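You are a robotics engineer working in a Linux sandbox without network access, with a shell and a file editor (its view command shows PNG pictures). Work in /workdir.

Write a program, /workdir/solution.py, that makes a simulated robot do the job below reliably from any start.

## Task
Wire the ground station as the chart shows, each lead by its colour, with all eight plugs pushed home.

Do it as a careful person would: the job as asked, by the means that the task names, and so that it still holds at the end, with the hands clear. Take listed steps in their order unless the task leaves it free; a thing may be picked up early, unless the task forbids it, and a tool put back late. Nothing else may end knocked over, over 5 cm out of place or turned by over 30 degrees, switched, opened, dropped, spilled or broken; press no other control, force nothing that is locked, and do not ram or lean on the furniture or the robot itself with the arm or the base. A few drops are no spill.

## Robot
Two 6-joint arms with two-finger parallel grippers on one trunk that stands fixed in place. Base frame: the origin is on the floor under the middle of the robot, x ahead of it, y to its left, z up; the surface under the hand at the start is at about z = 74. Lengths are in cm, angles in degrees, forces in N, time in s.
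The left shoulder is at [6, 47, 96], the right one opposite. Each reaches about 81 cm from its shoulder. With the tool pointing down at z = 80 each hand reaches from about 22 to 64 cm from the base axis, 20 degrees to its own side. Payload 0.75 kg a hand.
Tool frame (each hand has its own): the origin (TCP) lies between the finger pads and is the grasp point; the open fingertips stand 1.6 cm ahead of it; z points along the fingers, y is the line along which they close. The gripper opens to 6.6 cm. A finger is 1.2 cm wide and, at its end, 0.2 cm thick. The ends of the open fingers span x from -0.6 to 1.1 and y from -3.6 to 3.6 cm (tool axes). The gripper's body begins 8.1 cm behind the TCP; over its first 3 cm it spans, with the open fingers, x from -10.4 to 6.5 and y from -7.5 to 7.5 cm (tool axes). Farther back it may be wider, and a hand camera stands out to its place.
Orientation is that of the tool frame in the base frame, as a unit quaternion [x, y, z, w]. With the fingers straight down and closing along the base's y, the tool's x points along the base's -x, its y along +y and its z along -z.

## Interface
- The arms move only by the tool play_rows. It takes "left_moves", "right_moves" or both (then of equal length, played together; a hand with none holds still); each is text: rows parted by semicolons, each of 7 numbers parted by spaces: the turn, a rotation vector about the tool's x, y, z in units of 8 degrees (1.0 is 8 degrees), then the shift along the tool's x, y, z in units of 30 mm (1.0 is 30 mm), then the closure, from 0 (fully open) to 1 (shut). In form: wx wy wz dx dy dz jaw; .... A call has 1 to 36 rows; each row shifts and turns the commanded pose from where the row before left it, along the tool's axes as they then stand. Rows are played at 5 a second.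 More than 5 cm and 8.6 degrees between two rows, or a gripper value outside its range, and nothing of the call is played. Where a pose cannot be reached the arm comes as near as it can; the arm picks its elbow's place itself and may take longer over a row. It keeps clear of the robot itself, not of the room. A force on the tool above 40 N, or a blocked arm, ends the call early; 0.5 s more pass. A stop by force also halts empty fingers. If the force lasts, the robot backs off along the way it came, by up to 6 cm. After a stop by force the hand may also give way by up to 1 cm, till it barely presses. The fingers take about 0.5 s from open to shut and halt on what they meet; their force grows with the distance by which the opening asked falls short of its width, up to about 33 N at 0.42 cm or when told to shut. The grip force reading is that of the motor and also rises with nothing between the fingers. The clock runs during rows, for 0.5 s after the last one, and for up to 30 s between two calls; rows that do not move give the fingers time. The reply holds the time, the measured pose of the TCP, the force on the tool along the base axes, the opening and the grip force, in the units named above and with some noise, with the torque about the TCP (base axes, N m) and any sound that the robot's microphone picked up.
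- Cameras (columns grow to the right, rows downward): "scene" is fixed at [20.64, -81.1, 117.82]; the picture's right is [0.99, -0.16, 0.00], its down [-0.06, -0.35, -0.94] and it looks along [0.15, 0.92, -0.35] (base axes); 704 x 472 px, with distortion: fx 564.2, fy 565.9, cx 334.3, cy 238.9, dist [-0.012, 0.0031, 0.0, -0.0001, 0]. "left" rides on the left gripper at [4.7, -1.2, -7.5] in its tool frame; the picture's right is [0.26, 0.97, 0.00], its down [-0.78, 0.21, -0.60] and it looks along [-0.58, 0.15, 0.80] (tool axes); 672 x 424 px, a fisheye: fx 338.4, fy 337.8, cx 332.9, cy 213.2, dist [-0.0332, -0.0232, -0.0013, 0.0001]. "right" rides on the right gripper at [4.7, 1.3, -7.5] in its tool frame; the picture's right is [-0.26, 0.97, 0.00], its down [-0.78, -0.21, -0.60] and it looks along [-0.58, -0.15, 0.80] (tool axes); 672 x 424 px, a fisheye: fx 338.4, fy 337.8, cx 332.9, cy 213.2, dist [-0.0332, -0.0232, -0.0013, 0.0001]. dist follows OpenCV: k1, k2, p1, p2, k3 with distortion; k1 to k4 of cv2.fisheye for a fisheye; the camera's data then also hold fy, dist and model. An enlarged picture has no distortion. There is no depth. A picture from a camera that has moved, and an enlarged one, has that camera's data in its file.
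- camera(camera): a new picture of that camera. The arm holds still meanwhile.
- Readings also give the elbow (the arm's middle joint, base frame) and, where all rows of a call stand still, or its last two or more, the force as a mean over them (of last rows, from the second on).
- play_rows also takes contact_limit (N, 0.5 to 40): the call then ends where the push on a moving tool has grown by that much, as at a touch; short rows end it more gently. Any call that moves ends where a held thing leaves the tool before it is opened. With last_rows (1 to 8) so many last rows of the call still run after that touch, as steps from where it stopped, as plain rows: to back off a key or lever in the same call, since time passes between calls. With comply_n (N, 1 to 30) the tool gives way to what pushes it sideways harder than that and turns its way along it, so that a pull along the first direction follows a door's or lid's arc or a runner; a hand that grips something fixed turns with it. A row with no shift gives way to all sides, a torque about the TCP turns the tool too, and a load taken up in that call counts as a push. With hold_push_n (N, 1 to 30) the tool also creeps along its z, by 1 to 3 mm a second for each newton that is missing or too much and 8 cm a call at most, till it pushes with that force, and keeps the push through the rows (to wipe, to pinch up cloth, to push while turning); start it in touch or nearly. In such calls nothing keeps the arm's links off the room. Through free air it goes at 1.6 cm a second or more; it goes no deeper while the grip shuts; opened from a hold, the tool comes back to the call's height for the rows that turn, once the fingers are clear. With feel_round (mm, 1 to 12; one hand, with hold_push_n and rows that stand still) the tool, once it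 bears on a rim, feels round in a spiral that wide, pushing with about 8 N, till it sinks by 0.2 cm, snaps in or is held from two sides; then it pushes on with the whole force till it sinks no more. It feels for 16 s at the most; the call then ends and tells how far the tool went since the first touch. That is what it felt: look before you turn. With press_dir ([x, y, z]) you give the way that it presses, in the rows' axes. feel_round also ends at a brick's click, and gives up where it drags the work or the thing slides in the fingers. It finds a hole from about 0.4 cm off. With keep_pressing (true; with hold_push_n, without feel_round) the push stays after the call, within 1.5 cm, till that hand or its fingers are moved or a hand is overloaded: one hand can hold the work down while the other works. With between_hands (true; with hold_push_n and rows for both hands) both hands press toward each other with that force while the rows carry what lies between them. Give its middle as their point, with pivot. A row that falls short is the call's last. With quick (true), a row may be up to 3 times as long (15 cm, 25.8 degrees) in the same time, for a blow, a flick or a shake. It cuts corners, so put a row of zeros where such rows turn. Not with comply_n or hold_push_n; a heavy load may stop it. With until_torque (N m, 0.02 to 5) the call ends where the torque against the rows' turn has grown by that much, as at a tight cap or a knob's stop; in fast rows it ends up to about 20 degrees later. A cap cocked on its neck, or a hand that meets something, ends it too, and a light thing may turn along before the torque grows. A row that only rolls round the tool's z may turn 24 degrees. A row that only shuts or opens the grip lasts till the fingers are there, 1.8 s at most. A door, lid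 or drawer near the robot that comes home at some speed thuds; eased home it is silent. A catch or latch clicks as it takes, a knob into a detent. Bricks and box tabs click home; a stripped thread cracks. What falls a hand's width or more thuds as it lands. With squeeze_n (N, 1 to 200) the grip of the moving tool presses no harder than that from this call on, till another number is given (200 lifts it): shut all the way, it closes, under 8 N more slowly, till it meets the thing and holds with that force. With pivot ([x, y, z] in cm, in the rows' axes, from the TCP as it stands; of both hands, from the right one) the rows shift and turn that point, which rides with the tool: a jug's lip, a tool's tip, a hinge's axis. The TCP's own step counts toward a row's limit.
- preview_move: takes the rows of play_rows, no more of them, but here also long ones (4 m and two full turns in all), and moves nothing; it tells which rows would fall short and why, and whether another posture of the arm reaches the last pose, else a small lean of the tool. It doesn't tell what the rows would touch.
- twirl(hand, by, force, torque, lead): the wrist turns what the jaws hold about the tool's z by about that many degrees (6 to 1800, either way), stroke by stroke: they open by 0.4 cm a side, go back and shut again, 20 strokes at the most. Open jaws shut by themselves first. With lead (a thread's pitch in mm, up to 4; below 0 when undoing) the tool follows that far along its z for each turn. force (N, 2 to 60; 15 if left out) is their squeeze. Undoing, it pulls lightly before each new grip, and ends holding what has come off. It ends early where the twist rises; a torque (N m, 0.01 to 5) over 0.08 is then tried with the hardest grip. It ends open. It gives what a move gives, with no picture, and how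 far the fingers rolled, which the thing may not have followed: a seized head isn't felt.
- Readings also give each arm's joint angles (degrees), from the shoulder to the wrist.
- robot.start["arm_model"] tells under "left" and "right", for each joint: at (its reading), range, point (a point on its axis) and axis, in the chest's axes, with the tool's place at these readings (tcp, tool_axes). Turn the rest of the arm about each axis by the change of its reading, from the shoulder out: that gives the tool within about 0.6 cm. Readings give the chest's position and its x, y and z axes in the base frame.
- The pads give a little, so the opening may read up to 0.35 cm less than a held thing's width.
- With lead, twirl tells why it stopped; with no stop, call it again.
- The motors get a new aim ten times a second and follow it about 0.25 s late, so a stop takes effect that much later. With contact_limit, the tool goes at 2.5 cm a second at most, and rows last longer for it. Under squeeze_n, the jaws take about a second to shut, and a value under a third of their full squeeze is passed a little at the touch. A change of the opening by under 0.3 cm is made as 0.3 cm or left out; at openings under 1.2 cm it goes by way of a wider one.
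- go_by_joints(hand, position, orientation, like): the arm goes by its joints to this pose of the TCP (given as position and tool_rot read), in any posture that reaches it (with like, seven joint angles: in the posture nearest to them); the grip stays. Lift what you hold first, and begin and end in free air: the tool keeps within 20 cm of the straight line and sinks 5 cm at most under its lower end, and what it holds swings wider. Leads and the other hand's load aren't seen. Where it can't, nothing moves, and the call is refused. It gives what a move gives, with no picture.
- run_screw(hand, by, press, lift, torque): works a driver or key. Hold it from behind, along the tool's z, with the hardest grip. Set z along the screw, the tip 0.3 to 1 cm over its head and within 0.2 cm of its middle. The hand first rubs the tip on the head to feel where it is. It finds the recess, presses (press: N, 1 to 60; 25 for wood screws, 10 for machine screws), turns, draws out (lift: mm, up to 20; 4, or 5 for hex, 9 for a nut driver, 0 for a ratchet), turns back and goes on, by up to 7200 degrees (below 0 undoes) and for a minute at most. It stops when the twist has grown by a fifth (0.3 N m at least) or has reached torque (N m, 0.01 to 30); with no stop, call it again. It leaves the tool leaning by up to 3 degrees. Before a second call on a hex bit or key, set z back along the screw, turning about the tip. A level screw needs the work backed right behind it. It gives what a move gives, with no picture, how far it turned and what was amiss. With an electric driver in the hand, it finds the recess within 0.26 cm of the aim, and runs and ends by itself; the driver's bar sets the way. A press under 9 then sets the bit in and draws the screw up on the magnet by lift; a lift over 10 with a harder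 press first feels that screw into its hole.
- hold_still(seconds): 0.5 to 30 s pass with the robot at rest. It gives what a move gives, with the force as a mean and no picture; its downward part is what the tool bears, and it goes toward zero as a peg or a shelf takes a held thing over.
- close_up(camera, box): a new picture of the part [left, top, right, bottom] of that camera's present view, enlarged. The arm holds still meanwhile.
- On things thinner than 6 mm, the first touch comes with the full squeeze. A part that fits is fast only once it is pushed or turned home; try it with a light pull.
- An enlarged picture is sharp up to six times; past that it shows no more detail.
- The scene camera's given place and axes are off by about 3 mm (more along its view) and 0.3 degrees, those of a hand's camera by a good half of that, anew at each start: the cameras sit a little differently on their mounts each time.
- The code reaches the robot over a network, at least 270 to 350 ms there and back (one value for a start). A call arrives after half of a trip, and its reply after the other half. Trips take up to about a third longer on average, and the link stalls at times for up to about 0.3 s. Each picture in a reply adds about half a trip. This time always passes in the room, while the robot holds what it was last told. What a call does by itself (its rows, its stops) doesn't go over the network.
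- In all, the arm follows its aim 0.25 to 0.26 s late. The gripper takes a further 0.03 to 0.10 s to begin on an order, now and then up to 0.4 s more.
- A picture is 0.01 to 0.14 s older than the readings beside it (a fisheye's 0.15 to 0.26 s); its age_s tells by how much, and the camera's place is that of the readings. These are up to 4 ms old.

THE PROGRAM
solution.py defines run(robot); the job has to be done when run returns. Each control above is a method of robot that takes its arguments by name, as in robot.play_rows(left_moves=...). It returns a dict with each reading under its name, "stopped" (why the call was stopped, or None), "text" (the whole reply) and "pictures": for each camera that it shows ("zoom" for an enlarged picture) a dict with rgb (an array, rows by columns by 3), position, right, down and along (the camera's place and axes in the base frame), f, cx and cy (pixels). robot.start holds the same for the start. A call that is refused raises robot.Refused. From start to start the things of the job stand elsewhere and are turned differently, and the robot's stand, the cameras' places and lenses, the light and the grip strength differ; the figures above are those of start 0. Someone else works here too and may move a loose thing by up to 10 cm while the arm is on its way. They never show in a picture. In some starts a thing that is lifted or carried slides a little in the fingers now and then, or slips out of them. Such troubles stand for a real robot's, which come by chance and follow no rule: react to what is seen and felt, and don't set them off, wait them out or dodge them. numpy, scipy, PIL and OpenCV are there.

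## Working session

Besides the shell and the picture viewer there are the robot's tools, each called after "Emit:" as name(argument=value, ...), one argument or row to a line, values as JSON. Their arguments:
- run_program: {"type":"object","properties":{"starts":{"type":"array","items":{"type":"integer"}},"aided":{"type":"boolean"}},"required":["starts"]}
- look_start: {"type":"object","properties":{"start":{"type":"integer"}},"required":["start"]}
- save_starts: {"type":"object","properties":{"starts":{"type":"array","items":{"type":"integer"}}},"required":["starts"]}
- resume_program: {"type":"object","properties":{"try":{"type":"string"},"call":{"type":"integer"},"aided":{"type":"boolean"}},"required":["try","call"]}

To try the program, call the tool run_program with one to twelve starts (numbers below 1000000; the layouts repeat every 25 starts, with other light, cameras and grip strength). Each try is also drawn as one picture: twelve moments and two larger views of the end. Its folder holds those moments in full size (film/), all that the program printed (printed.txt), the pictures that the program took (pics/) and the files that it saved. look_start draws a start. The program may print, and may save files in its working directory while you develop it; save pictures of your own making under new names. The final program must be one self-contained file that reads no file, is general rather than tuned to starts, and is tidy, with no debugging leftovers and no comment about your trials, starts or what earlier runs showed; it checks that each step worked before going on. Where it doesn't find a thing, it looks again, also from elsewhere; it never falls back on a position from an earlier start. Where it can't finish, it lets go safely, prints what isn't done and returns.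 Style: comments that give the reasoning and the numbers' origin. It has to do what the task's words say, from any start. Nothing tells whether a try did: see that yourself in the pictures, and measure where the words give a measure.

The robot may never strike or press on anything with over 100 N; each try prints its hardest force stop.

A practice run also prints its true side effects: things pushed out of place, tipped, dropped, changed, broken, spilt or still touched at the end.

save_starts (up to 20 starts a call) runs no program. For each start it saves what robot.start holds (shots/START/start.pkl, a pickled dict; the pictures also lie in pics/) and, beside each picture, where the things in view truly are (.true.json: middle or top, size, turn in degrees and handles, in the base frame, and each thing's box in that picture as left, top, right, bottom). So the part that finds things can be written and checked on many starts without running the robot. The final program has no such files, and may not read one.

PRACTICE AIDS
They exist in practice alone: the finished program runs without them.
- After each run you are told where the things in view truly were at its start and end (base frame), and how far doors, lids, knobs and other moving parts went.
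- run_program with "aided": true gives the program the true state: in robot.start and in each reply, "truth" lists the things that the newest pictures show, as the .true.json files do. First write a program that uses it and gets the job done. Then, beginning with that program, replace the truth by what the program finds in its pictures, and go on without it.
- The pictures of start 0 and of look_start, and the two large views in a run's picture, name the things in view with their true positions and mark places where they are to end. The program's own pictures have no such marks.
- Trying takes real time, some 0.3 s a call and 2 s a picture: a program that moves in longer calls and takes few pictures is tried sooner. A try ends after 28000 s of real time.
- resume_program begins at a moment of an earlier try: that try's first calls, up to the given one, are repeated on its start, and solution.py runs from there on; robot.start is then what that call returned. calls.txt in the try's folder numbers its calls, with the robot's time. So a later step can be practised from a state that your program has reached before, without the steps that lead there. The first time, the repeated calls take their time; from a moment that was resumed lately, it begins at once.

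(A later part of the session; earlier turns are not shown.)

View /workdir/pics/a.png

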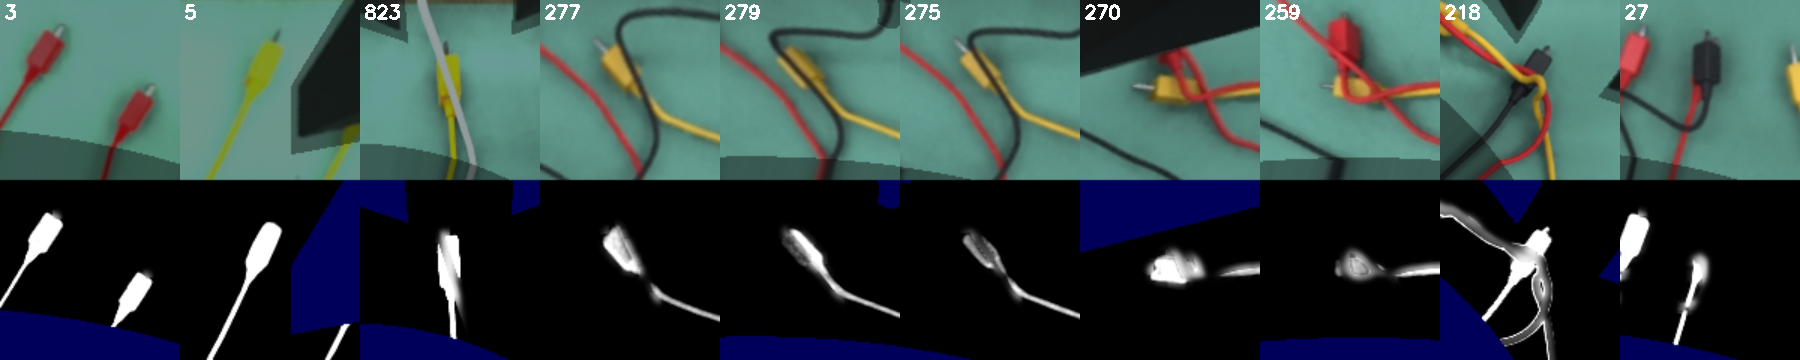

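```bash
cd /workdir; ls dev runs | head -100; wc -l dev/part1.py dev/part2.py; cat dev/part1.py
```

```text
dev:
L.sh
__pycache__
build.py
carve.py
carve2.py
col.py
core.py
dbg.py
fake.py
fallback_v8.py
final.py
fing.pkl
kin.py
lg.sh
lib0.py
lib1.py
mock.py
ov.py
part1.py
part1_v10.py
part1_v2.py
part1_v3.py
part1_v4.py
part1_v5.py
part1_v6.py
part1_v7.py
part1_v8.py
part1_v9.py
part2.py
part2_v1.py
part2_v10.py
part2_v2.py
part2_v3.py
part2_v4.py
part2_v5.py
part2_v6.py
part2_v7.py
part2_v8.py
part2_v9.py
pick.py
plugposes.pkl
re_cords.py
re_roll.py
re_tau.py
sfm.py
sfm2.py
sfm3.py
stations.pkl
story.sh
t_aim.py
t_ba.py
t_bad.py
t_bad2.py
t_blk.py
t_blk2.py
t_cal.py
t_chk.py
t_cord.py
t_cover.py
t_det.py
t_find.py
t_fing.py
t_follow.py
t_gain.py
t_hand.py
t_info.py
t_joint.py
t_joint2.py
t_k.py
t_kal.py
t_lay.py
t_map.py
t_miss.py
t_or.py
t_over.py
t_plan.py
t_plug.py
t_plug2.py
t_rim.py
t_same.py
t_scene.py
t_show.py
t_snag.py
t_st2.py
t_st3.py
t_station.py
t_txt.py
tl.py
tools.py
tp.py
view.py
vis.py
wire.py
wrapper.py

runs:
003_start0
004_start0
005_start0
  856 dev/part1.py
  916 dev/part2.py
 1772 total
"""Wire the ground station: four leads, eight plugs, each pushed home in the socket that the chart gives it.

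A socket leaves a pin about 1 mm of play, while the arms' readings are off by millimetres and some degrees. So all
aiming is by sight. A model of the station is fitted to the hand cameras' pictures to put the readings right, and
before each push one enlarged picture shows the held plug and its socket together.

The work is a loop: find the loose plugs, choose the step that buries none of them under a cord, carry it out and
check it. After a step that fails the hand is cleared, and the loop goes on from what is then seen. At the end every
plug is looked at from close by.

Lengths are in cm, angles in degrees, forces in N. A pose is a 4 x 4 matrix; a twist is a shift and a rotation vector.
Unless told otherwise both are in the station's frame: its origin is on the table under the middle of the sockets'
face, x runs into the sockets, y to the left and z up. A doubt is the covariance of a twist.
"""
from collections import Counter, namedtuple
from contextlib import suppress
from functools import cache
from itertools import combinations, product, starmap

import cv2
import numpy as np
from scipy.ndimage import gaussian_filter1d, maximum_filter
from scipy.spatial.transform import Rotation

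# ---------------------------------------------------------------- the things
# What the chart behind the station shows.
WIRING = {"black": ("POWER OUT A", "MONITOR DC IN"), "red": ("POWER OUT B", "RECEIVER DC IN"),
          "yellow": ("RECEIVER AV OUT", "RECORDER AV IN"), "white": ("MONITOR AV IN", "RECORDER AV OUT")}
COLOUR_OF = {socket: colour for colour, sockets in WIRING.items() for socket in sockets}
MATE = {socket: mate for sockets in WIRING.values() for socket, mate in (sockets, sockets[::-1])}

# The table's height in the base frame and the gripper's full opening, from the robot's description.
TABLE_Z, OPEN = 74.0, 6.6

# The station is four boxes on one board, with all sockets in one face. Its sizes are triangulated from pictures:
# each socket's y, their common height, the radius of the ring printed round each, and the extent of board and boxes.
SOCKETS = {"POWER OUT A": 21.7, "POWER OUT B": 16.87, "RECEIVER DC IN": 9.5, "RECEIVER AV OUT": 4.63,
           "MONITOR DC IN": -3.38, "MONITOR AV IN": -9.36, "RECORDER AV IN": -16.93, "RECORDER AV OUT": -21.7}
SOCKET_Z, RING = 4.41, 0.895
BOARD_X, BOARD_Y, BOARD_Z = (-0.4, 9.2), (-26.15, 26.85), 1.0
Box = namedtuple("Box", "colour right left top")
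BOXES = [Box("blue", 14.04, 24.38, 8.0), Box("dark", 1.94, 12.18, 7.4),
         Box("dark", -12.65, 0.08, 7.5), Box("red", -24.2, -14.3, 7.4)]
BOX_DEPTH = 8.0

# A plug, as measured in enlarged pictures: a square body (half its length, half its width, its edges' radius), a boot
# (its length and both radii) and a round pin. Then the cord's radius and length.
BODY_LONG, BODY_WIDE, BODY_ROUND = 1.3, 0.7, 0.22
BOOT, BOOT_WIDE, BOOT_NARROW = 1.01, 0.465, 0.30
Pin = namedtuple("Pin", "length radius")
PINS = {"black": Pin(1.0, 0.275), "red": Pin(1.0, 0.275), "yellow": Pin(1.4, 0.16), "white": Pin(1.4, 0.16)}
CORD, CORD_LENGTH = 0.21, 38.0

# The corners of a shut finger in the tool's frame, from its outline in the hand's camera; the first two are its tip.
FINGER = np.array([[0.95, 0, 1.65], [-0.2, 0, 1.65], [-3.4, 1.0, -4.7], [-1.8, 0.9, -6.9], [-5.1, 6.0, -7.1],
                   [2.2, 3.8, -4.7], [2.5, 3.0, -5.0], [-3.6, 1.6, -3.4], [0.6, 2.8, -9.0]])


# ---------------------------------------------------------------- geometry
def frame(turn=np.eye(3), shift=(0, 0, 0)):
    pose = np.eye(4)
    pose[:3, :3], pose[:3, 3] = turn, shift
    return pose


def turned(axes, degrees):
    return Rotation.from_euler(axes, degrees, degrees=True).as_matrix()


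def rotation(degrees):
    return cv2.Rodrigues(np.radians(np.asarray(degrees, float)))[0]


def place(pose, points):
    return np.asarray(points, float) @ pose[:3, :3].T + pose[:3, 3]


def inverse(pose):
    return frame(pose[:3, :3].T, -pose[:3, :3].T @ pose[:3, 3])


def shifted(pose, x=0.0, y=0.0, z=0.0):
    return frame(pose[:3, :3], pose[:3, 3] + [x, y, z])


def nudged(pose, twist, pivot=np.zeros(3)):
    """The pose moved by a twist in its own axes; the turn is about the pivot."""
    turn = rotation(twist[3:])
    return pose @ frame(turn, pivot - turn @ pivot + twist[:3])


def twisted(pose, twist):
    """The pose moved by a twist in the axes that it is given in."""
    return frame(rotation(twist[3:]) @ pose[:3, :3], pose[:3, 3] + twist[:3])


def twist_between(a, b):
    turn = Rotation.from_matrix(b[:3, :3] @ a[:3, :3].T).as_rotvec(degrees=True)
    return np.concatenate([b[:3, 3] - a[:3, 3], turn])


def turn_between(a, b):
    """The rotation vector that takes pose a's axes to pose b's, in a's axes."""
    return Rotation.from_matrix(a[:3, :3].T @ b[:3, :3]).as_rotvec(degrees=True)


def heading(pose):
    return np.degrees(np.arctan2(pose[1, 0], pose[0, 0]))


def apart(a, b):
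    return np.linalg.norm(a[:3, 3] - b[:3, 3])


def spread(*deviations):
    """The doubt that has these standard deviations."""
    return np.diag(np.square(deviations, dtype=float))


def surprise(step, doubt):
    """The squared length of a step in standard deviations; over six axes it is 6 on average."""
    return step @ np.linalg.solve(doubt, step)


def unit(v):
    return v / np.maximum(np.linalg.norm(v, axis=-1, keepdims=True), 1e-9)


def grid(*axes):
    return np.stack(np.meshgrid(*axes, indexing="ij"), -1).reshape(-1, len(axes)).astype(float)


def ramp(value, none, full):
    return np.clip((value - none) / (full - none), 0, 1)


def hull_of(points):
    """Indices of those points (camera frame) that make up their convex outline as the camera sees it."""
    return cv2.convexHull((points[:, :2] / points[:, 2:]).astype(np.float32), returnPoints=False)[:, 0]


def covered(points, body, margin=0.0):
    """Which points (camera frame) line up with a convex body, grown by a margin in radians."""
    corners = body[hull_of(body)]
    corners = corners[:, :2] / corners[:, 2:]
    sides = unit(np.roll(corners, -1, 0) - corners)
    inward = np.stack([-sides[:, 1], sides[:, 0]], 1)
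    flat = points[..., :2] / np.maximum(points[..., 2:], 1e-3)
    return (flat @ inward.T - (corners * inward).sum(1)).min(-1) > -margin


# ---------------------------------------------------------------- pictures
# Light and colour cast differ between cameras, so each picture is scaled till the green table has this colour.
TABLE_RGB = np.array([95.0, 150.0, 138.0])


def likeness(rgb, colour):
    """How much each balanced pixel looks like a colour, from 0 to 1. Ratios of channels hold up in shade; each
    ramp spans the gap between that colour's ratio and those of the other things on the table."""
    r, g, b = rgb[..., 0] + 1, rgb[..., 1] + 1, rgb[..., 2] + 1
    green, warm = (g - r) / (g + r), (g - b) / (g + b)
    if colour == "green":
        return ramp(green, 0.09, 0.15) * ramp(warm, -0.12, -0.06) * ramp(g, 45, 70)
    if colour == "red":
        return ramp(green, -0.2, -0.38) * ramp(r, 45, 75)
    if colour == "yellow":
        return ramp(warm, 0.25, 0.42) * ramp(green, -0.3, -0.2) * ramp(r, 50, 80)
    if colour == "white":
        return ramp(np.abs(green), 0.14, 0.07) * ramp(np.abs(warm), 0.15, 0.08) * ramp(g, 75, 110)
    if colour == "blue":
        return ramp((b - r) / (b + r), 0.3, 0.45) * ramp(warm, -0.1, -0.2)
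    if colour == "wood":
        return ramp(warm, 0.05, 0.12) * ramp(warm, 0.45, 0.35) * ramp(green, 0.06, 0.0) * ramp(green, -0.25, -0.17)
    dark = ramp(np.maximum(np.maximum(r, g), b), 125, 90) * ramp(green, -0.3, -0.15) * ramp(warm, -0.25, -0.15)
    if colour == "dark":
        return dark
    # Black is what is dark without being the table in shade.
    return dark * np.maximum(ramp(green, 0.19, 0.11), ramp(g, 65, 45))


def pose_of_camera(picture):
    axes = np.array([picture[axis] for axis in ("right", "down", "along")]).T
    return frame(Rotation.from_matrix(axes).as_matrix(), picture["position"])


class View:
    """One balanced picture, with the convex bodies that block its sight. All points are in the camera's frame."""

    def __init__(self, picture, blockers=(), gain=None):
        # In an enlarged picture the only green may be the table's dark reflection in a finger. The gain of the
        # last whole picture tells that from the table itself, and stands in where no table shows.
        darkest, self.gain = (70, np.ones(3)) if gain is None else (0.7 * TABLE_RGB[1] / gain[1], gain)
        raw = picture["rgb"].astype(np.float32)
        r, g, b = raw[::4, ::4].reshape(-1, 3).T
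        # A colour cast changes the table's ratios of green to red (1.55) and to blue (1.09) by up to 15 %.
        table = (g > 1.3 * r) & (g > 0.85 * b) & (g > darkest)
        if table.mean() > 0.02:
            self.gain = TABLE_RGB / np.median([r[table], g[table], b[table]], 1)
        # In an overexposed picture red and yellow turn pale where they clip, so there they are deepened again.
        paled = ramp(raw[..., :1], 235, 253) * ramp(self.gain[0], 0.8, 0.55)
        raw = 255 * (raw / 255) ** (1 + 1.5 * paled)
        self.rgb = cv2.GaussianBlur((raw * self.gain).astype(np.float32), (0, 0), 0.6)
        self.f = picture["f"]
        self.focal = np.array([self.f, picture.get("fy", self.f)])
        self.centre = np.array([picture["cx"], picture["cy"]])
        self.fisheye = picture["dist"] if picture.get("model") == "fisheye" else None
        # What reaches behind the lens is out of the picture; pressed forward, it leaves the outline in view as it is.
        self.blockers = [np.maximum(body, [-np.inf, -np.inf, 0.1]) for body in blockers if body[:, 2].max() > 1]

    def pixels(self, points):
        # The scene camera's distortion is left out: that camera gives only a first guess.
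        if self.fisheye is None:
            flat = points[..., :2] / np.maximum(points[..., 2:], 1e-3)
        else:
            aside = np.maximum(np.linalg.norm(points[..., :2], axis=-1, keepdims=True), 1e-9)
            angle = np.minimum(np.arctan2(aside, points[..., 2:]), 1.3)
            flat = points[..., :2] / aside * angle * np.polyval([*self.fisheye[::-1], 1], angle ** 2)
        return flat * self.focal + self.centre

    def shows(self, points, margin=0.015):
        """Which points lie in the picture and, unless the margin is None, that far (radians) from all blockers."""
        px = self.pixels(points)
        rows, columns = self.rgb.shape[:2]
        seen = (px > 2).all(-1) & (px < [columns - 3, rows - 3]).all(-1) & (points[..., 2] > 1)
        if self.fisheye is not None:
            seen &= np.linalg.norm(px - self.centre, axis=-1) < 0.48 * columns  # the corners are black
        if margin is not None:
            for body in self.blockers:
                seen &= ~covered(points, body, margin)
        return seen

    def sample(self, px, image=None):
        image = self.rgb if image is None else image
        flat = px.reshape(-1, 2).astype(np.float32)
        padded = np.resize(flat, (-(-len(flat) // 1024), 1024, 2))  # remap takes no more than 32767 in a row
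        values = cv2.remap(image, padded, None, cv2.INTER_LINEAR, borderMode=cv2.BORDER_REPLICATE)
        return values.reshape(-1, *image.shape[2:])[:len(flat)].reshape(*px.shape[:-1], *image.shape[2:])


# ---------------------------------------------------------------- fitting outlines
# An edge's response turns colour profiles, taken across it from the inside out, into how much each place looks like it.
Edge = namedtuple("Edge", "points along outward response weight")
Fit = namedtuple("Fit", "pose step doubt shares")


def slope(profile):
    return gaussian_filter1d(profile, 1.0, axis=1, order=1, mode="nearest")


def drop_in(*mix):
    """Response to an edge across which this mix of red, green and blue falls."""
    return lambda profile: -slope(profile @ unit(np.array(mix, float)))


def any_change(profile):
    return np.linalg.norm(slope(profile), axis=-1)


def light_line(profile):
    return -2 * gaussian_filter1d(profile.mean(-1), 1.5, axis=1, order=2, mode="nearest")


def leaving(colour):
    """Response to any change of colour that has the given colour on its inner side."""
    def response(profile):
        like = likeness(profile, colour)
        inner = np.pad(like, ((0, 0), (3, 0)), "edge")[:, :-3]
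        outer = np.pad(like, ((0, 0), (0, 3)), "edge")[:, 3:]
        # A black plug may stand before a case that is nearly as dark.
        return any_change(profile) * inner * (1 - (0.5 if colour == "black" else 0.8) * outer)
    return response


def line(a, b, outward, response, weight=1.0, spacing=0.5):
    a, b = np.array(a, float), np.array(b, float)
    points = np.linspace(a, b, max(2, int(np.linalg.norm(b - a) / spacing)))
    return Edge(points, np.tile(unit(b - a), (len(points), 1)), np.tile(outward, (len(points), 1)), response, weight)


def circle(centre, radius, response, weight=1.0, count=40):
    angle = np.arange(count) * 2 * np.pi / count
    outward = np.stack([0 * angle, np.cos(angle), np.sin(angle)], 1)
    return Edge(centre + radius * outward, np.cross([1, 0, 0], outward), outward, response, weight)


def find_edge(view, pose, edge, reach, margin):
    """Look across an edge, up to reach (cm) either way. Gives the model points in view, where the picture has
    each, the direction looked along, the pixels to a cm there and how clear the find is (0 to 1)."""
    points = place(pose, edge.points)
    seen = view.shows(points, margin)
    points, turn = points[seen], pose[:3, :3].T
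    if not len(points):
        return None
    px = view.pixels(points)
    along = unit(view.pixels(points + 0.01 * edge.along[seen] @ turn) - px)
    outward = view.pixels(points + 0.01 * edge.outward[seen] @ turn) - px
    normal = along[:, ::-1] * [1, -1]
    normal *= np.sign((outward * normal).sum(1))[:, None]
< truncated lines 403-693 >
...Blur(radius, (0, 0), 2) + np.linspace(0, 0.01, radius.size).reshape(radius.shape)
        peaks = np.argwhere((radius == maximum_filter(radius, 21)) & (radius > CORD + 0.15) & (radius < BODY_LONG))
        border = self.HALF + self.PLAY
        like = np.pad(np.where(self.seen, like, np.float32(0.3)), border, constant_values=0.3)
        finds = []
        for peak in peaks:
            patch = like[peak[0]:, peak[1]:][:2 * border + 1, :2 * border + 1]

            def best_of(yaws):
                return max((self.match(colour, patch, peak, yaw) for yaw in yaws), key=lambda find: find[0])

            score, pose = best_of(range(-180, 180, 15))
            if score > 0.4:
                finds.append(best_of(heading(pose) + np.arange(-9, 10, 3)))
        kept = []
        for score, pose in sorted(finds, key=lambda find: -find[0]):
            if all(apart(pose, other) > BODY_LONG for _, other in kept):
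                kept.append((score, pose))
        return kept


# ---------------------------------------------------------------- an arm
# spare: reach that is left; room: to the robot's stand; bend: of the wrist; bearing: of the wrist from the shoulder;
# roll: of the hand from that bearing, which the last joint has to provide.
Posture = namedtuple("Posture", "spare room bend bearing roll")


class Failed(Exception):
    """A step did not work; the hand may still hold a plug."""


def rows_between(a, b, closure, step):
    """Rows (units: 8 degrees, 3 cm) for a straight move, each no longer than step and turning at most 3 degrees
    for each cm of it. The longest step in use, 2.8, keeps a row under the limit of 8.6 degrees."""
    turn, shift = turn_between(a, b), a[:3, :3].T @ (b[:3, 3] - a[:3, 3])
    count = int(np.ceil(max(np.linalg.norm(shift) / step, np.linalg.norm(turn) / (3 * step), 1)))
    return [[*turn / count / 8, *rotation(turn * k / count).T @ shift / count / 3, closure] for k in range(count)]


def turning(axes, points, at):
    """As columns, the twist of the point at for a degree's turn about each axis through its point."""
    return np.hstack([np.radians(np.cross(axes, at - points)), axes]).T


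class Arm:
    """One arm, moved in the station's frame. A Kalman filter learns the faults of its readings from what its camera
    sees of the station; as most of them lie in the joints, what is learnt in one posture holds in the next."""
    # Of the seven joints that are read, the third is fixed.
    JOINTS = [0, 1, 3, 4, 5, 6]
    # By how many degrees friction makes the three big joints trail their aim, and the N m that bend each joint by
    # a degree: both are measured as the difference between command and reading.
    LAG = np.array([0.25, 0.7, 0.4])
    STIFFNESS = np.radians([80, 220, 240, 40, 85, 30])
    # From the arm's model: elbow to wrist, wrist to TCP, and shoulder to wrist with the elbow nearly straight.
    FOREARM, HAND, REACH = 30.3, 20.0, 59.3
    # Near the table the robot keeps the gripper's body this far ahead of its chest, clear of its own stand.
    STAND = 25.0
    # The faults: 2 degrees in each joint; the station's place, as well as the scene camera gives it; and the hand
    # camera's mount, from the robot's description. With posture and load they drift a little between pictures.
    FAULTS = spread(*[2] * 6, 0.6, 0.6, 0.3, 1, 1, 0.5, *[0.16] * 3, *[0.2] * 3)
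    DRIFT = spread(*[0.05] * 6, *[0] * 6, *[0.015] * 3, *[0.04] * 3)

    def __init__(self, robot, side, station):
        self.robot, self.side, self.sign = robot, side, 1 if side == "left" else -1
        self.base = inverse(station)
        self.model = {key: np.array(value) for key, value in robot.start["arm_model"][side].items()}
        self.chest = self.base @ frame(np.array(robot.start["chest axes"]).T, robot.start["chest position"])
        self.shoulder = place(self.chest, self.model["point"][1])
        self.sounds = Counter()
        self.take_readings(robot.start)
        self.mount = inverse(self.read) @ self.base @ pose_of_camera(robot.start["pictures"][side])
        self.lens = View(robot.start["pictures"][side], self.fingers(OPEN))
        self.gain = self.lens.gain
        self.command, self.lag, self.closure = self.read, np.zeros(3), 0.0
        self.faults, self.doubt, self.oriented = np.zeros(18), self.FAULTS, False
        # Where along the tool's y the camera has the middle between the pads; a held plug shows it.
        self.middle = 0.0

    def take_readings(self, reply):
        side = self.side
        turn = Rotation.from_quat(reply[f"{side}_tool_rot"]).as_matrix()
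        self.read = self.base @ frame(turn, reply[f"{side}_position"])
        self.joints = np.array(reply[f"{side}_joint angles"], float)
        self.opening = reply[f"{side}_width"]
        self.force = self.base[:3, :3] @ reply[f"{side}_ft_force"]
        # A plug snaps as it goes home and pops as it comes out.
        self.sounds.update(sound for sound in ("snap", "pop") if sound in (reply.get("heard") or ""))

    # ------------------------------------------------------------ where the hand is
    def forward(self, joints):
        """The tool's pose as it would be read at these joint angles, and its twist for a degree of each joint."""
        chain, axes, points = self.chest, [], []
        for k in self.JOINTS:
            axis, point = self.model["axis"][k], self.model["point"][k]
            axes.append(chain[:3, :3] @ axis)
            points.append(place(chain, point))
            chain = nudged(chain, [0, 0, 0, *unit(axis) * (joints[k] - self.model["at"][k])], point)
        tool = chain @ frame(self.model["tool_axes"].T, self.model["tcp"])
        return tool, turning(np.array(axes), np.array(points), tool[:3, 3])

    def solve(self, aim, joints):
        """The joint angles next to the given ones that bring the reading nearest to aim, by damped least squares.
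        A degree counts as the 0.35 cm that it makes over the hand's length."""
        joints, weights = joints.copy(), np.array([1, 1, 1, 0.35, 0.35, 0.35])
        for _ in range(40):
            tool, twists = self.forward(joints)
            miss, twists = weights * twist_between(tool, aim), weights[:, None] * twists
            if np.linalg.norm(miss) < 0.05:
                break
            change = twists.T @ np.linalg.solve(twists @ twists.T + 2e-4 * np.eye(6), miss)
            joints[self.JOINTS] += change * min(1, 20 / np.abs(change).max())
            joints = np.clip(joints, *self.model["range"].T)
        return joints

    def effects(self, joints):
        """As columns, the tool's twist for a unit of each fault."""
        tool, twists = self.forward(joints)
        axes, tcp = tool[:3, :3], tool[:3, 3]
        return np.hstack([twists, np.eye(6, 3), turning(np.eye(3), np.zeros(3), tcp),
                          np.eye(6, 3) @ axes, turning(axes.T, (tool @ self.mount)[:3, 3], tcp)])

    @property
    def error(self):
        return self.effects(self.joints) @ self.faults

    @property
    def pose(self):
        return twisted(self.read, self.error)

    @property
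    def camera(self):
        return self.pose @ self.mount

    @property
    def pose_doubt(self):
        effects = self.effects(self.joints)
        return effects @ self.doubt @ effects.T

    def learn(self, fit):
        """Take in a fit of the station, made with pose_doubt about the TCP. Its step is minus the hand's."""
        before = self.pose_doubt
        gain = self.doubt @ self.effects(self.joints).T @ np.linalg.inv(before)
        self.faults = self.faults - gain @ fit.step
        self.doubt = self.doubt - gain @ (before - fit.doubt) @ gain.T
        self.oriented = True

    def posture(self, pose):
        """How the arm would stand with its tool at this pose; upper arm and forearm are taken as equally long."""
        to_wrist = place(pose, [0, 0, -self.HAND]) - self.shoulder
        distance = np.linalg.norm(to_wrist)
        dip = np.arccos(min(1, distance / 2 / self.FOREARM)) - np.arcsin(to_wrist[2] / distance)
        below_forearm = np.array([*-np.sin(dip) * unit(to_wrist[:2]), -np.cos(dip)])
        bearing, hand = np.degrees(np.arctan2([to_wrist[1], -pose[0, 1]], [to_wrist[0], pose[1, 1]]))
        ahead = (place(pose, [0, 0, -8]) - self.chest[:3, 3]) @ self.chest[:3, 0]
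        return Posture(self.REACH - distance, ahead - self.STAND if pose[2, 3] < 12 else np.inf,
                       np.degrees(np.arcsin(below_forearm @ pose[:3, 2])), bearing, (hand - bearing + 180) % 360 - 180)

    # ------------------------------------------------------------ moving
    def ask(self, control, **arguments):
        try:
            return control(**arguments)
        except self.robot.Refused as refusal:
            self.command, self.lag = self.read, np.zeros(3)
            raise Failed(str(refusal)) from refusal

    def play(self, rows):
        for first in range(0, len(rows), 36):
            text = ";".join(" ".join(f"{value:.5f}" for value in row) for row in rows[first:first + 36])
            reply = self.ask(self.robot.play_rows, **{f"{self.side}_moves": text})
            self.take_readings(reply)
            if reply["stopped"]:
                self.command, self.lag = self.read, np.zeros(3)
                raise Failed(reply["stopped"])

    def still(self, count):
        return [[0, 0, 0, 0, 0, 0, self.closure]] * count

    def rows_to(self, command, step):
        rows, self.command = rows_between(self.command, command, self.closure, step), command
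        return rows

    def lead(self, joints):
        """The twist by which the command lies ahead of the tool while the big joints trail by their lag."""
        return self.forward(joints)[1][:, :3] @ self.lag

    def big_joints(self, joints, twist):
        """How far the three big joints turn for this twist of the tool."""
        return np.linalg.lstsq(self.forward(joints)[1], twist, rcond=None)[0][:3]

    def move(self, *goals, step=2.0, opening=None, free=True):
        """Take the tool through the goals; free tells that it touches nothing at the last one. Each big joint
        trails its command by its friction, so the command leads it by that much in the way it is to go."""
        if opening is not None:
            self.closure = 1 - opening / OPEN
        now, then = self.posture(self.read), self.posture(goals[0])
        swing = then.bearing + then.roll - now.bearing - now.roll
        if abs(swing) > 120:
            # The shortest turn might be the wrong way round for the last joint.
            midway = frame(turned("z", swing / 2) @ self.read[:3, :3], (self.read[:3, 3] + goals[0][:3, 3]) / 2)
            goals = (midway, *goals)
        rows, at, joints = [], self.read, self.joints
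        for goal in goals:
            before, joints = joints, self.solve(twisted(goal, -self.error), joints)
            aim = twisted(goal, -self.effects(joints) @ self.faults)
            travel = self.big_joints(joints, twist_between(at, aim))
            self.lag = np.where(np.abs(travel) > 0.08, self.LAG * np.sign(travel), self.lag)
            rows += self.rows_to(twisted(at, self.lead(before)), 2.0)
            rows += self.rows_to(twisted(aim, self.lead(joints)), step)
            at = aim
        self.play(rows + self.still(1))
        if free or apart(self.read, at) > 1.5:
            # The command can't be read back; where a joint has just run freely, it is known to lie one lag ahead.
            reckoned = self.big_joints(self.joints, twist_between(self.read, self.command))
            self.lag = np.where(np.abs(travel) > 0.25, self.lag, np.clip(reckoned, -self.LAG, self.LAG))
            self.command = twisted(self.read, self.lead(self.joints))

    def creep(self, twist):
        """A small step on, the way the joints already run: they then follow it one to one."""
        before = self.read
        self.play(self.rows_to(twisted(self.command, twist), 0.25) + self.still(1))
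        if twist_between(before, self.read)[0] > twist[0] / 2:
            self.command = twisted(self.read, self.lead(self.joints))

    def press(self, goal, force, way=1):
        """Command the pose from which the soft joints, giving way to this force, come to rest at the goal as they
        run forward (way 1) or backward (-1) along x. Aimed straight ahead, they would bend the plug aside."""
        tool, twists = self.forward(self.joints)
        self.lag = self.LAG * np.clip(self.big_joints(self.joints, [way, 0, 0, 0, 0, 0]) / 0.3, -1, 1)
        torques, aims = np.degrees(force @ twists[:3]) / 100, self.joints.copy()
        aims[self.JOINTS] += torques / self.STIFFNESS + [*self.lag, 0, 0, 0]
        command = twisted(twisted(goal, -self.error), twist_between(tool, self.forward(aims)[0]))
        self.play(self.rows_to(command, 0.5) + self.still(2))

    def set_opening(self, opening):
        # Five rows last a second: the fingers may begin half a second late and take as long to shut.
        self.closure = 1 - opening / OPEN
        self.play(self.still(5))

    def unwind(self):
        """Where the wrist has whirled over, take the arm back to the posture that it began in."""
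        if abs(self.joints[4]) > 100:
            note("UNWIND")
            home = [list(self.robot.start[f"{self.side}_{key}"]) for key in ("position", "tool_rot", "joint angles")]
            with suppress(self.robot.Refused):
                reply = self.robot.go_by_joints(hand=self.side, position=home[0], orientation=home[1], like=home[2])
                self.take_readings(reply)
                self.command, self.lag = self.read, np.zeros(3)

    # ------------------------------------------------------------ looking
    def fingers(self, opening):
        """Both fingers as convex bodies in the camera's frame."""
        return [place(inverse(self.mount), (FINGER + [0, opening / 2, 0]) * [1, side, 1]) for side in (1, -1)]

    def look(self, blockers=(), close_on=None):
        """A view from the hand's camera; with close_on (points in the station's frame), enlarged round them."""
        self.doubt = self.doubt + self.DRIFT
        to_camera = inverse(self.camera)
        blockers = self.fingers(self.opening) + [place(to_camera, body) for body in blockers]
        if close_on is None:
            view = View(self.ask(self.robot.camera, camera=self.side)["pictures"][self.side], blockers)
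            self.gain = view.gain
            return view
        px, size = self.lens.pixels(place(to_camera, close_on)), np.array(self.lens.rgb.shape[1::-1])
        # A box of 112 pixels is the sixfold enlargement, beyond which no more detail comes.
        half = np.clip(np.ptp(px, axis=0).max() / 2 + 15, 56, 150)
        middle = np.clip((px.min(0) + px.max(0)) / 2, half, size - half)
        box = [int(value) for value in (*(middle - half), *(middle + half))]
        return View(self.ask(self.robot.close_up, camera=self.side, box=box)["pictures"]["zoom"], blockers, self.gain)
```

```bash
cd /workdir; sed -n 285,590p dev/part1.py
```

```text
def find_edge(view, pose, edge, reach, margin):
    """Look across an edge, up to reach (cm) either way. Gives the model points in view, where the picture has
    each, the direction looked along, the pixels to a cm there and how clear the find is (0 to 1)."""
    points = place(pose, edge.points)
    seen = view.shows(points, margin)
    points, turn = points[seen], pose[:3, :3].T
    if not len(points):
        return None
    px = view.pixels(points)
    along = unit(view.pixels(points + 0.01 * edge.along[seen] @ turn) - px)
    outward = view.pixels(points + 0.01 * edge.outward[seen] @ turn) - px
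    normal = along[:, ::-1] * [1, -1]
    normal *= np.sign((outward * normal).sum(1))[:, None]
    scale = view.f / np.linalg.norm(points, axis=1)
    # Twelve samples span the reach, two more feed the filters, and three profiles side by side calm the grain.
    stride, steps = np.maximum(reach * scale / 12, 0.6), np.arange(-14, 15)
    across = px[:, None] + (stride[:, None] * steps)[..., None] * normal[:, None]
    side = (along * np.maximum(stride, 1)[:, None])[:, None]
    response = edge.response(sum(view.sample(across + k * side) for k in (-1, 0, 1)) / 3)
    # Of two like edges the nearer one is meant. A parabola through its peak places it between the samples.
    nearness = np.exp(-0.5 * (steps * (stride / (reach * scale))[:, None]) ** 2)
    best = (response * nearness)[:, 2:-2].argmax(1) + 2
    rows = np.arange(len(best))
    best = best + np.stack([response[rows, best + k] for k in (-1, 0, 1)]).argmax(0) - 1
    before, peak, after = (response[rows, best + k] for k in (-1, 0, 1))
    between = np.clip(0.5 * (before - after) / np.minimum(before - 2 * peak + after, -1e-6), -1, 1)
    found = px + normal * ((steps[best] + between) * stride)[:, None]
    # Grain alone gives slopes of about one grey level a sample.
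    return edge.points[seen], found, normal, scale, ramp(peak, 1.5, 5.0)


def fit_outline(view, prior, outline, doubt, reaches, pivot=np.zeros(3), start=None, margin=0.015):
    """Move a model (pose: model to camera) till its outline lies on the picture's edges, looking ever less far.
    outline(pose) gives named edges; doubt is that of the twist about the pivot by which the prior is off. The
    fit's shares tell for each edge how many of its points found their match, and how many are in view."""
    step = np.zeros(6) if start is None else np.array(start, float)
    stiffness = np.linalg.inv(doubt)
    for reach in reaches:
        pose = nudged(prior, step, pivot)
        edges = outline(pose)
        finds = {name: find for name, edge in edges.items() if (find := find_edge(view, pose, edge, reach, margin))}
        if not finds:
            return Fit(prior, np.zeros(6), doubt, {})
        points, found, normal, scale, clear = (np.concatenate(part) for part in zip(*finds.values()))
        counts = {name: len(find[0]) for name, find in finds.items()}
        names = np.repeat(list(counts), list(counts.values()))
        # The points of one edge err together, so all of them count as four measurements at most.
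        weight = clear * [4 * edges[name].weight / max(counts[name], 20) for name in names]
        noise = np.maximum(reach * scale / 5, 0.6)

        def misfit(trial):
            return ((view.pixels(place(nudged(prior, trial, pivot), points)) - found) * normal).sum(1) / noise

        # Gauss-Newton steps that listen ever less to points far off, such as those caught on a cord or on lettering.
        for softness in (4.0, 2.0, 1.0, 1.0):
            miss = misfit(step)
            jacobian = np.stack([(misfit(step + 0.01 * axis) - miss) / 0.01 for axis in np.eye(6)], 1)
            trust = (weight / (1 + (miss / softness) ** 2) ** 2)[:, None] * jacobian
            step = step - np.linalg.solve(trust.T @ jacobian + stiffness, trust.T @ miss + stiffness @ step)
    good = (np.abs(misfit(step)) < 2) & (clear > 0.3)
    shares = {name: (int(good[names == name].sum()), count) for name, count in counts.items()}
    fit_outline.last = (found, good, clear, view.pixels(place(nudged(prior, step, pivot), points)), names, step)
    return Fit(nudged(prior, step, pivot), step, np.linalg.inv(trust.T @ jacobian + stiffness), shares)


def matched(fit, *prefixes):
    """How many points of the edges whose names begin so were matched, and which share of those in view that is."""
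    counts = [count for name, count in fit.shares.items() if name.startswith(prefixes or "")]
    good, seen = np.sum(counts + [(0, 0)], 0)
    return good, good / max(seen, 1)


# ---------------------------------------------------------------- seeing the station
def socket_centre(name):
    return np.array([0.0, SOCKETS[name], SOCKET_Z])


def socket_outline(name, enlarged):
    """A socket's printed ring and, for an enlarged picture, the light rim of its hole, which stands out a little.
    The rims' radii are measured in enlarged pictures."""
    centre = socket_centre(name)
    rim = centre - [0.035, 0, 0]
    if "AV" in name:
        edges = {"ring": circle(centre, RING, drop_in(0.3, 1, -1), 2.0)}
        small = {"rim": circle(rim, 0.298, drop_in(-0.5, -0.3, 1), count=24),
                 "hole": circle(rim, 0.225, drop_in(-1, -1, 0), count=24)}
    else:
        # The receiver's black ring hardly shows on its black case.
        edges = {} if "RECEIVER" in name else {"ring": circle(centre, RING, drop_in(0, -0.5, -1), 2.0)}
        small = {"rim": circle(rim, 0.358, light_line, 2.0)}
    return {f"{part} {name}": edge for part, edge in {**edges, **(small if enlarged else {})}.items()}


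def station_outline():
    """The edges that show in a whole picture: the board against the table, the boxes' feet and the rings."""
    front, (right, left) = BOARD_X[0], BOARD_Y
    wood = drop_in(1, -0.5, -0.5)
    edges = {"board front": line([front, right, 0], [front, left, 0], [-1, 0, -1], wood),
             "board left": line([0, left, BOARD_Z], [4, left, BOARD_Z], [0, 1, 0], wood, 0.5),
             "board right": line([0, right, BOARD_Z], [4, right, BOARD_Z], [0, -1, 0], wood, 0.5)}
    for index, box in enumerate(BOXES):
        # The boxes are rounded, which sets their feet back by 2 mm.
        ends = [0.21, box.right + 0.5, BOARD_Z], [0.21, box.left - 0.5, BOARD_Z]
        edges[f"box {index}"] = line(*ends, [-1, 0, -1], drop_in(0, -1, 0), 0.5)
    for name in SOCKETS:
        edges.update(socket_outline(name, False))
    return edges


def station_patches():
    """Points well inside the station's coloured parts and on the table round it, as (colour, points)."""
    patches, (right, left) = [], BOARD_Y
    for box in BOXES:
        across = np.linspace(box.right + 0.5, box.left - 0.5, 4)
        face, top = grid([0], across, [BOARD_Z + 0.5, box.top - 0.3]), grid([0.6, BOX_DEPTH - 0.6], across, [box.top])
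        patches.append((box.colour, np.vstack([face, top])))
    along = np.linspace(right + 0.5, left - 0.5, 14)
    wood = grid([BOARD_X[0]], along, [BOARD_Z]), grid([0, 2], [right + 0.8, left - 0.8], [BOARD_Z])
    table = grid([BOARD_X[0] - 0.7], along, [0]), grid([0, 2], [right - 1, left + 1], [0])
    rings = grid([0], [y + aside for name, y in SOCKETS.items() if "AV" in name for aside in (-0.5, 0.5)], [SOCKET_Z])
    return patches + [("wood", np.vstack(wood)), ("green", np.vstack(table)), ("yellow", rings)]


def station_scorer(view, blur):
    """A function that tells, for poses of the station in the camera's frame, how well the colours agree."""
    patches = station_patches()
    maps = {colour: cv2.GaussianBlur(likeness(view.rgb, colour).astype(np.float32), (0, 0), blur)
            for colour, _ in patches}

    def score(poses):
        total = 0
        for colour, points in patches:
            seen = np.einsum("hij,nj->hni", poses[:, :3, :3], points) + poses[:, None, :3, 3]
            # A hidden point counts for more than a wrong colour and for less than a right one.
            total = total + np.where(view.shows(seen), view.sample(view.pixels(seen), maps[colour]), 0.3).mean(1)
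        return total / len(patches)
    return score


def climb(score, prior, doubt, pivot):
    """The twist from the prior that scores best, by drawing ever closer round the best tenth of the draws."""
    random, root = np.random.default_rng(0), np.linalg.cholesky(doubt)
    middle, width = np.zeros(6), np.ones(6)
    for _ in range(8):
        draws = middle + width * random.normal(size=(120, 6))
        scores = score(np.array([nudged(prior, root @ draw, pivot) for draw in draws])) - 0.004 * (draws ** 2).sum(1)
        best = draws[np.argsort(-scores)[:12]]
        middle, width = best.mean(0), 0.4 * width + 0.6 * best.std(0)
    return root @ middle


def search_station(view, camera):
    """The station's rough pose in the base frame, from its colours; all places within the arms' reach are tried."""
    places = grid(np.arange(40, 68, 1.5), np.arange(-30, 30, 1.5), np.arange(-30, 31, 5))
    poses = np.array([frame(turned("z", yaw), [x, y, TABLE_Z]) for x, y, yaw in places])
    return poses[station_scorer(view, 5)(inverse(camera) @ poses).argmax()]


def fit_station(view, prior, doubt, pivot):
    """The station's pose in the camera's frame: the best of ever wider searches."""
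    def searches():
        yield None, (0.4, 0.25)
        yield None, (1.2, 0.9, 0.7, 0.5, 0.3)
        yield climb(station_scorer(view, 2.5), prior, doubt, pivot), (0.7, 0.5, 0.3)
        # The long edges tell nothing of a shift along the board, and a ring is found only from within its radius.
        for aside in (-1.0, 1.0, -2.0, 2.0):
            yield aside * doubt[1] / doubt[1, 1], (0.7, 0.5, 0.3)

    edges, fits = station_outline(), []
    for start, reaches in searches():
        fits.append(fit_outline(view, prior, lambda _: edges, doubt, (*reaches, 0.2, 0.15), pivot, start))
        best = max(fits, key=lambda fit: matched(fit)[0] - surprise(fit.step, doubt) / 2)
        # From a vague prior even a good match may be a wrong one.
        if matched(best)[1] > 0.85 and (np.trace(doubt) < 1.5 or len(fits) >= 3):
            break
    return best


# ---------------------------------------------------------------- seeing plugs
def disc(x, radius):
    angle = np.radians(np.arange(0, 360, 15))
    return np.stack([np.full_like(angle, x), radius * np.cos(angle), radius * np.sin(angle)], 1)


@cache
def plug_parts(colour):
    """Body, boot, pin and the cord's beginning as convex clouds; x runs toward the pin from the body's middle."""
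    ball = np.vstack([disc(np.sin(a), np.cos(a)) for a in np.radians(np.arange(-90, 91, 15))])
    corners = grid(*[[BODY_ROUND - half, half - BODY_ROUND] for half in (BODY_LONG, BODY_WIDE, BODY_WIDE)])
    tip, radius, tail = BODY_LONG + PINS[colour].length, PINS[colour].radius, -BODY_LONG - BOOT
    return {"body": (corners[:, None] + BODY_ROUND * ball).reshape(-1, 3),
            "boot": np.vstack([disc(-BODY_LONG, BOOT_WIDE), disc(tail, BOOT_NARROW)]),
            "pin": np.vstack([disc(BODY_LONG, radius), disc(tip - 0.12, radius), disc(tip, radius - 0.08)]),
            "cord": np.vstack([disc(tail, CORD), disc(tail - 1.2, CORD + 0.05)])}


def plug_cloud(colour, pose):
    return [place(pose, cloud[::3]) for cloud in plug_parts(colour).values()]


def plug_outline(colour):
    """A function that gives a plug's silhouette at a pose. The shiny pin is the least to be trusted."""
    parts = plug_parts(colour)
    looks = {"body": (leaving(colour), 4.0), "boot": (leaving(colour), 1.0), "pin": (any_change, 0.5)}

    def outline(pose):
        seen = {name: place(pose, cloud) for name, cloud in parts.items()}
        edges = {}
        for name, look in looks.items():
            corners = parts[name][hull_of(seen[name])]
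            sides = np.roll(corners, -1, 0) - corners
            marks = np.concatenate([[0], np.cumsum(np.linalg.norm(sides, axis=1))])
            at = np.arange(0, marks[-1], 0.08)
            side = np.searchsorted(marks, at, "right") - 1
            along = unit(sides[side])
            points = corners[side] + along * (at - marks[side])[:, None]
            bare = ~np.any([covered(place(pose, points), seen[other], 0.004) for other in parts if other != name], 0)
            if bare.any():
                edges[name] = Edge(points[bare], along[bare], points[bare] - corners.mean(0), *look)
        return edges
    return outline


def fit_plug(view, colour, prior, doubt, starts=np.zeros((1, 6)), reaches=(0.3, 0.2, 0.15, 0.1, 0.07, 0.05, 0.04)):
    """The best of the fits from several beginnings, and which share of body and boot it matches. Half is a fair
    share: the fingers and their shade take up some of the outline."""
    outline = plug_outline(colour)
    fits = [fit_outline(view, prior, outline, doubt, reaches, start=start, margin=None) for start in starts]
    fit = max(fits, key=lambda fit: matched(fit)[0] - 2 * surprise(fit.step, doubt))
    SHOW(view, fit)
    note("plug", list(fit.shares.values()), fit.step)
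    return fit, matched(fit, "body", "boot")[1]


def lying(x, y, yaw):
    return frame(turned("z", yaw), [x, y, BODY_WIDE])


def on_board(points, margin):
    return (points[..., 0] > BOARD_X[0] - margin) & (np.abs(points[..., 1]) < BOARD_Y[1])


class TableMap:
    """A picture laid flat onto the plane through the axes of lying plugs."""
    # The table before the station, as far as the hands reach, in cells of 1 mm.
    LOW, HIGH, CELL = np.array([-30.0, -44.0]), np.array([4.0, 44.0]), 0.1
    # In cells: half the size of a plug's stencil, and how far it is slid about.
    HALF, PLAY = 45, 10

    def __init__(self, view, camera):
        self.eye = camera[:3, 3]
        xs, ys = (np.arange(low, high, self.CELL) for low, high in zip(self.LOW, self.HIGH))
        points = grid(xs, ys, [BODY_WIDE]).reshape(len(xs), len(ys), 3)
        local = place(inverse(camera), points)
        self.rgb = view.sample(view.pixels(local))
        self.likes = {colour: likeness(self.rgb, colour).astype(np.float32) for colour in WIRING}
        # The board's shaded front would pass for a black cord, and at a flat angle a cord would pass for a plug.
        self.seen = view.shows(local) & ~on_board(points, 0.6) & (np.linalg.norm(local, axis=-1) < 2.2 * self.eye[2])

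    def cells(self, points):
        """Row and column at which the map has these points."""
        stretch = (self.eye[2] - BODY_WIDE) / (self.eye[2] - points[..., 2:])
        return (self.eye[:2] + (points[..., :2] - self.eye[:2]) * stretch - self.LOW) / self.CELL

    def stencil(self, colour, pose, middle):
        """Weights that sum to 1 over the plug and to -0.5 over each of three zones round it, which must lack its
        colour: beside the body, ahead of it and beside the boot. The last two tell a plug from a line of tape."""
        zones = {"beside": grid([-1.3, 1.3], [-1.3, 1.3], [-0.7, 0.7]),
                 "ahead": grid([1.3, 2.6], [-0.7, 0.7], [-0.7, 0.7]),
                 "behind": grid([-3.5, -1.3], [-0.8, 0.8], [-0.3, 0.3])}
        masks = {}
        for name, cloud in {**{name: cloud[::5] for name, cloud in plug_parts(colour).items()}, **zones}.items():
            masks[name] = np.zeros((2 * self.HALF + 1,) * 2, np.uint8)
            hull = cv2.convexHull((self.cells(place(pose, cloud)) - middle + self.HALF)[:, ::-1].astype(np.float32))
            cv2.fillConvexPoly(masks[name], np.round(hull * 16).astype(np.int32), 1, shift=4)
        plug = masks["body"] | masks["boot"] | masks["cord"]
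        # Boot and cord count double, since they tell which way the plug points.
        inside = cv2.erode(plug, None) * (2.0 - masks["body"])
        bare = cv2.dilate(plug | masks["pin"], None) == 0
        outside = [bare & (masks[name] > 0) for name in zones]
        return (inside / inside.sum() - sum(0.5 * zone / max(zone.sum(), 1) for zone in outside)).astype(np.float32)

    def match(self, colour, patch, middle, yaw):
        """The score and pose of the best plug with this heading in a patch of likeness round the cell middle."""
        pose = lying(*(self.LOW + middle * self.CELL), yaw)
        scores = cv2.matchTemplate(patch, self.stencil(colour, pose, middle), cv2.TM_CCORR)
        pose = shifted(pose, *(np.array(np.unravel_index(scores.argmax(), scores.shape)) - self.PLAY) * self.CELL)
        # The stiff cord needs room behind the boot.
        return 0.0 if on_board(place(pose, [-3.5, 0, 0]), 0.3) else float(scores.max()), pose

    def uncovered(self, colour):
        """The likeness to a colour, with what other cords hide filled in from the 3 mm round about."""
        like = self.likes[colour]
        others = np.max([self.likes[other] for other in WIRING if other != colour], 0)
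        hidden = cv2.dilate(cv2.morphologyEx(others * (1 - like), cv2.MORPH_OPEN, None), None) * (1 - like)
        near, known = (cv2.GaussianBlur(image, (0, 0), 3) for image in (like, 1 - hidden))
        return like + hidden * np.minimum(near / (known + 0.02), 1)

    def plugs(self, colour):
        """The plugs of a colour as (score, pose), best first; a score of 1 is a perfect match."""
        like = self.uncovered(colour)
        # Only patches wider than a cord are tried. A faint slope leaves one peak on each level ridge.
        radius = cv2.distanceTransform(((like > 0.4) & self.seen).astype(np.uint8), cv2.DIST_L2, 5) * self.CELL
        radius = cv2.GaussianBlur(radius, (0, 0), 2) + np.linspace(0, 0.01, radius.size).reshape(radius.shape)
        peaks = np.argwhere((radius == maximum_filter(radius, 21)) & (radius > CORD + 0.15) & (radius < BODY_LONG))
```

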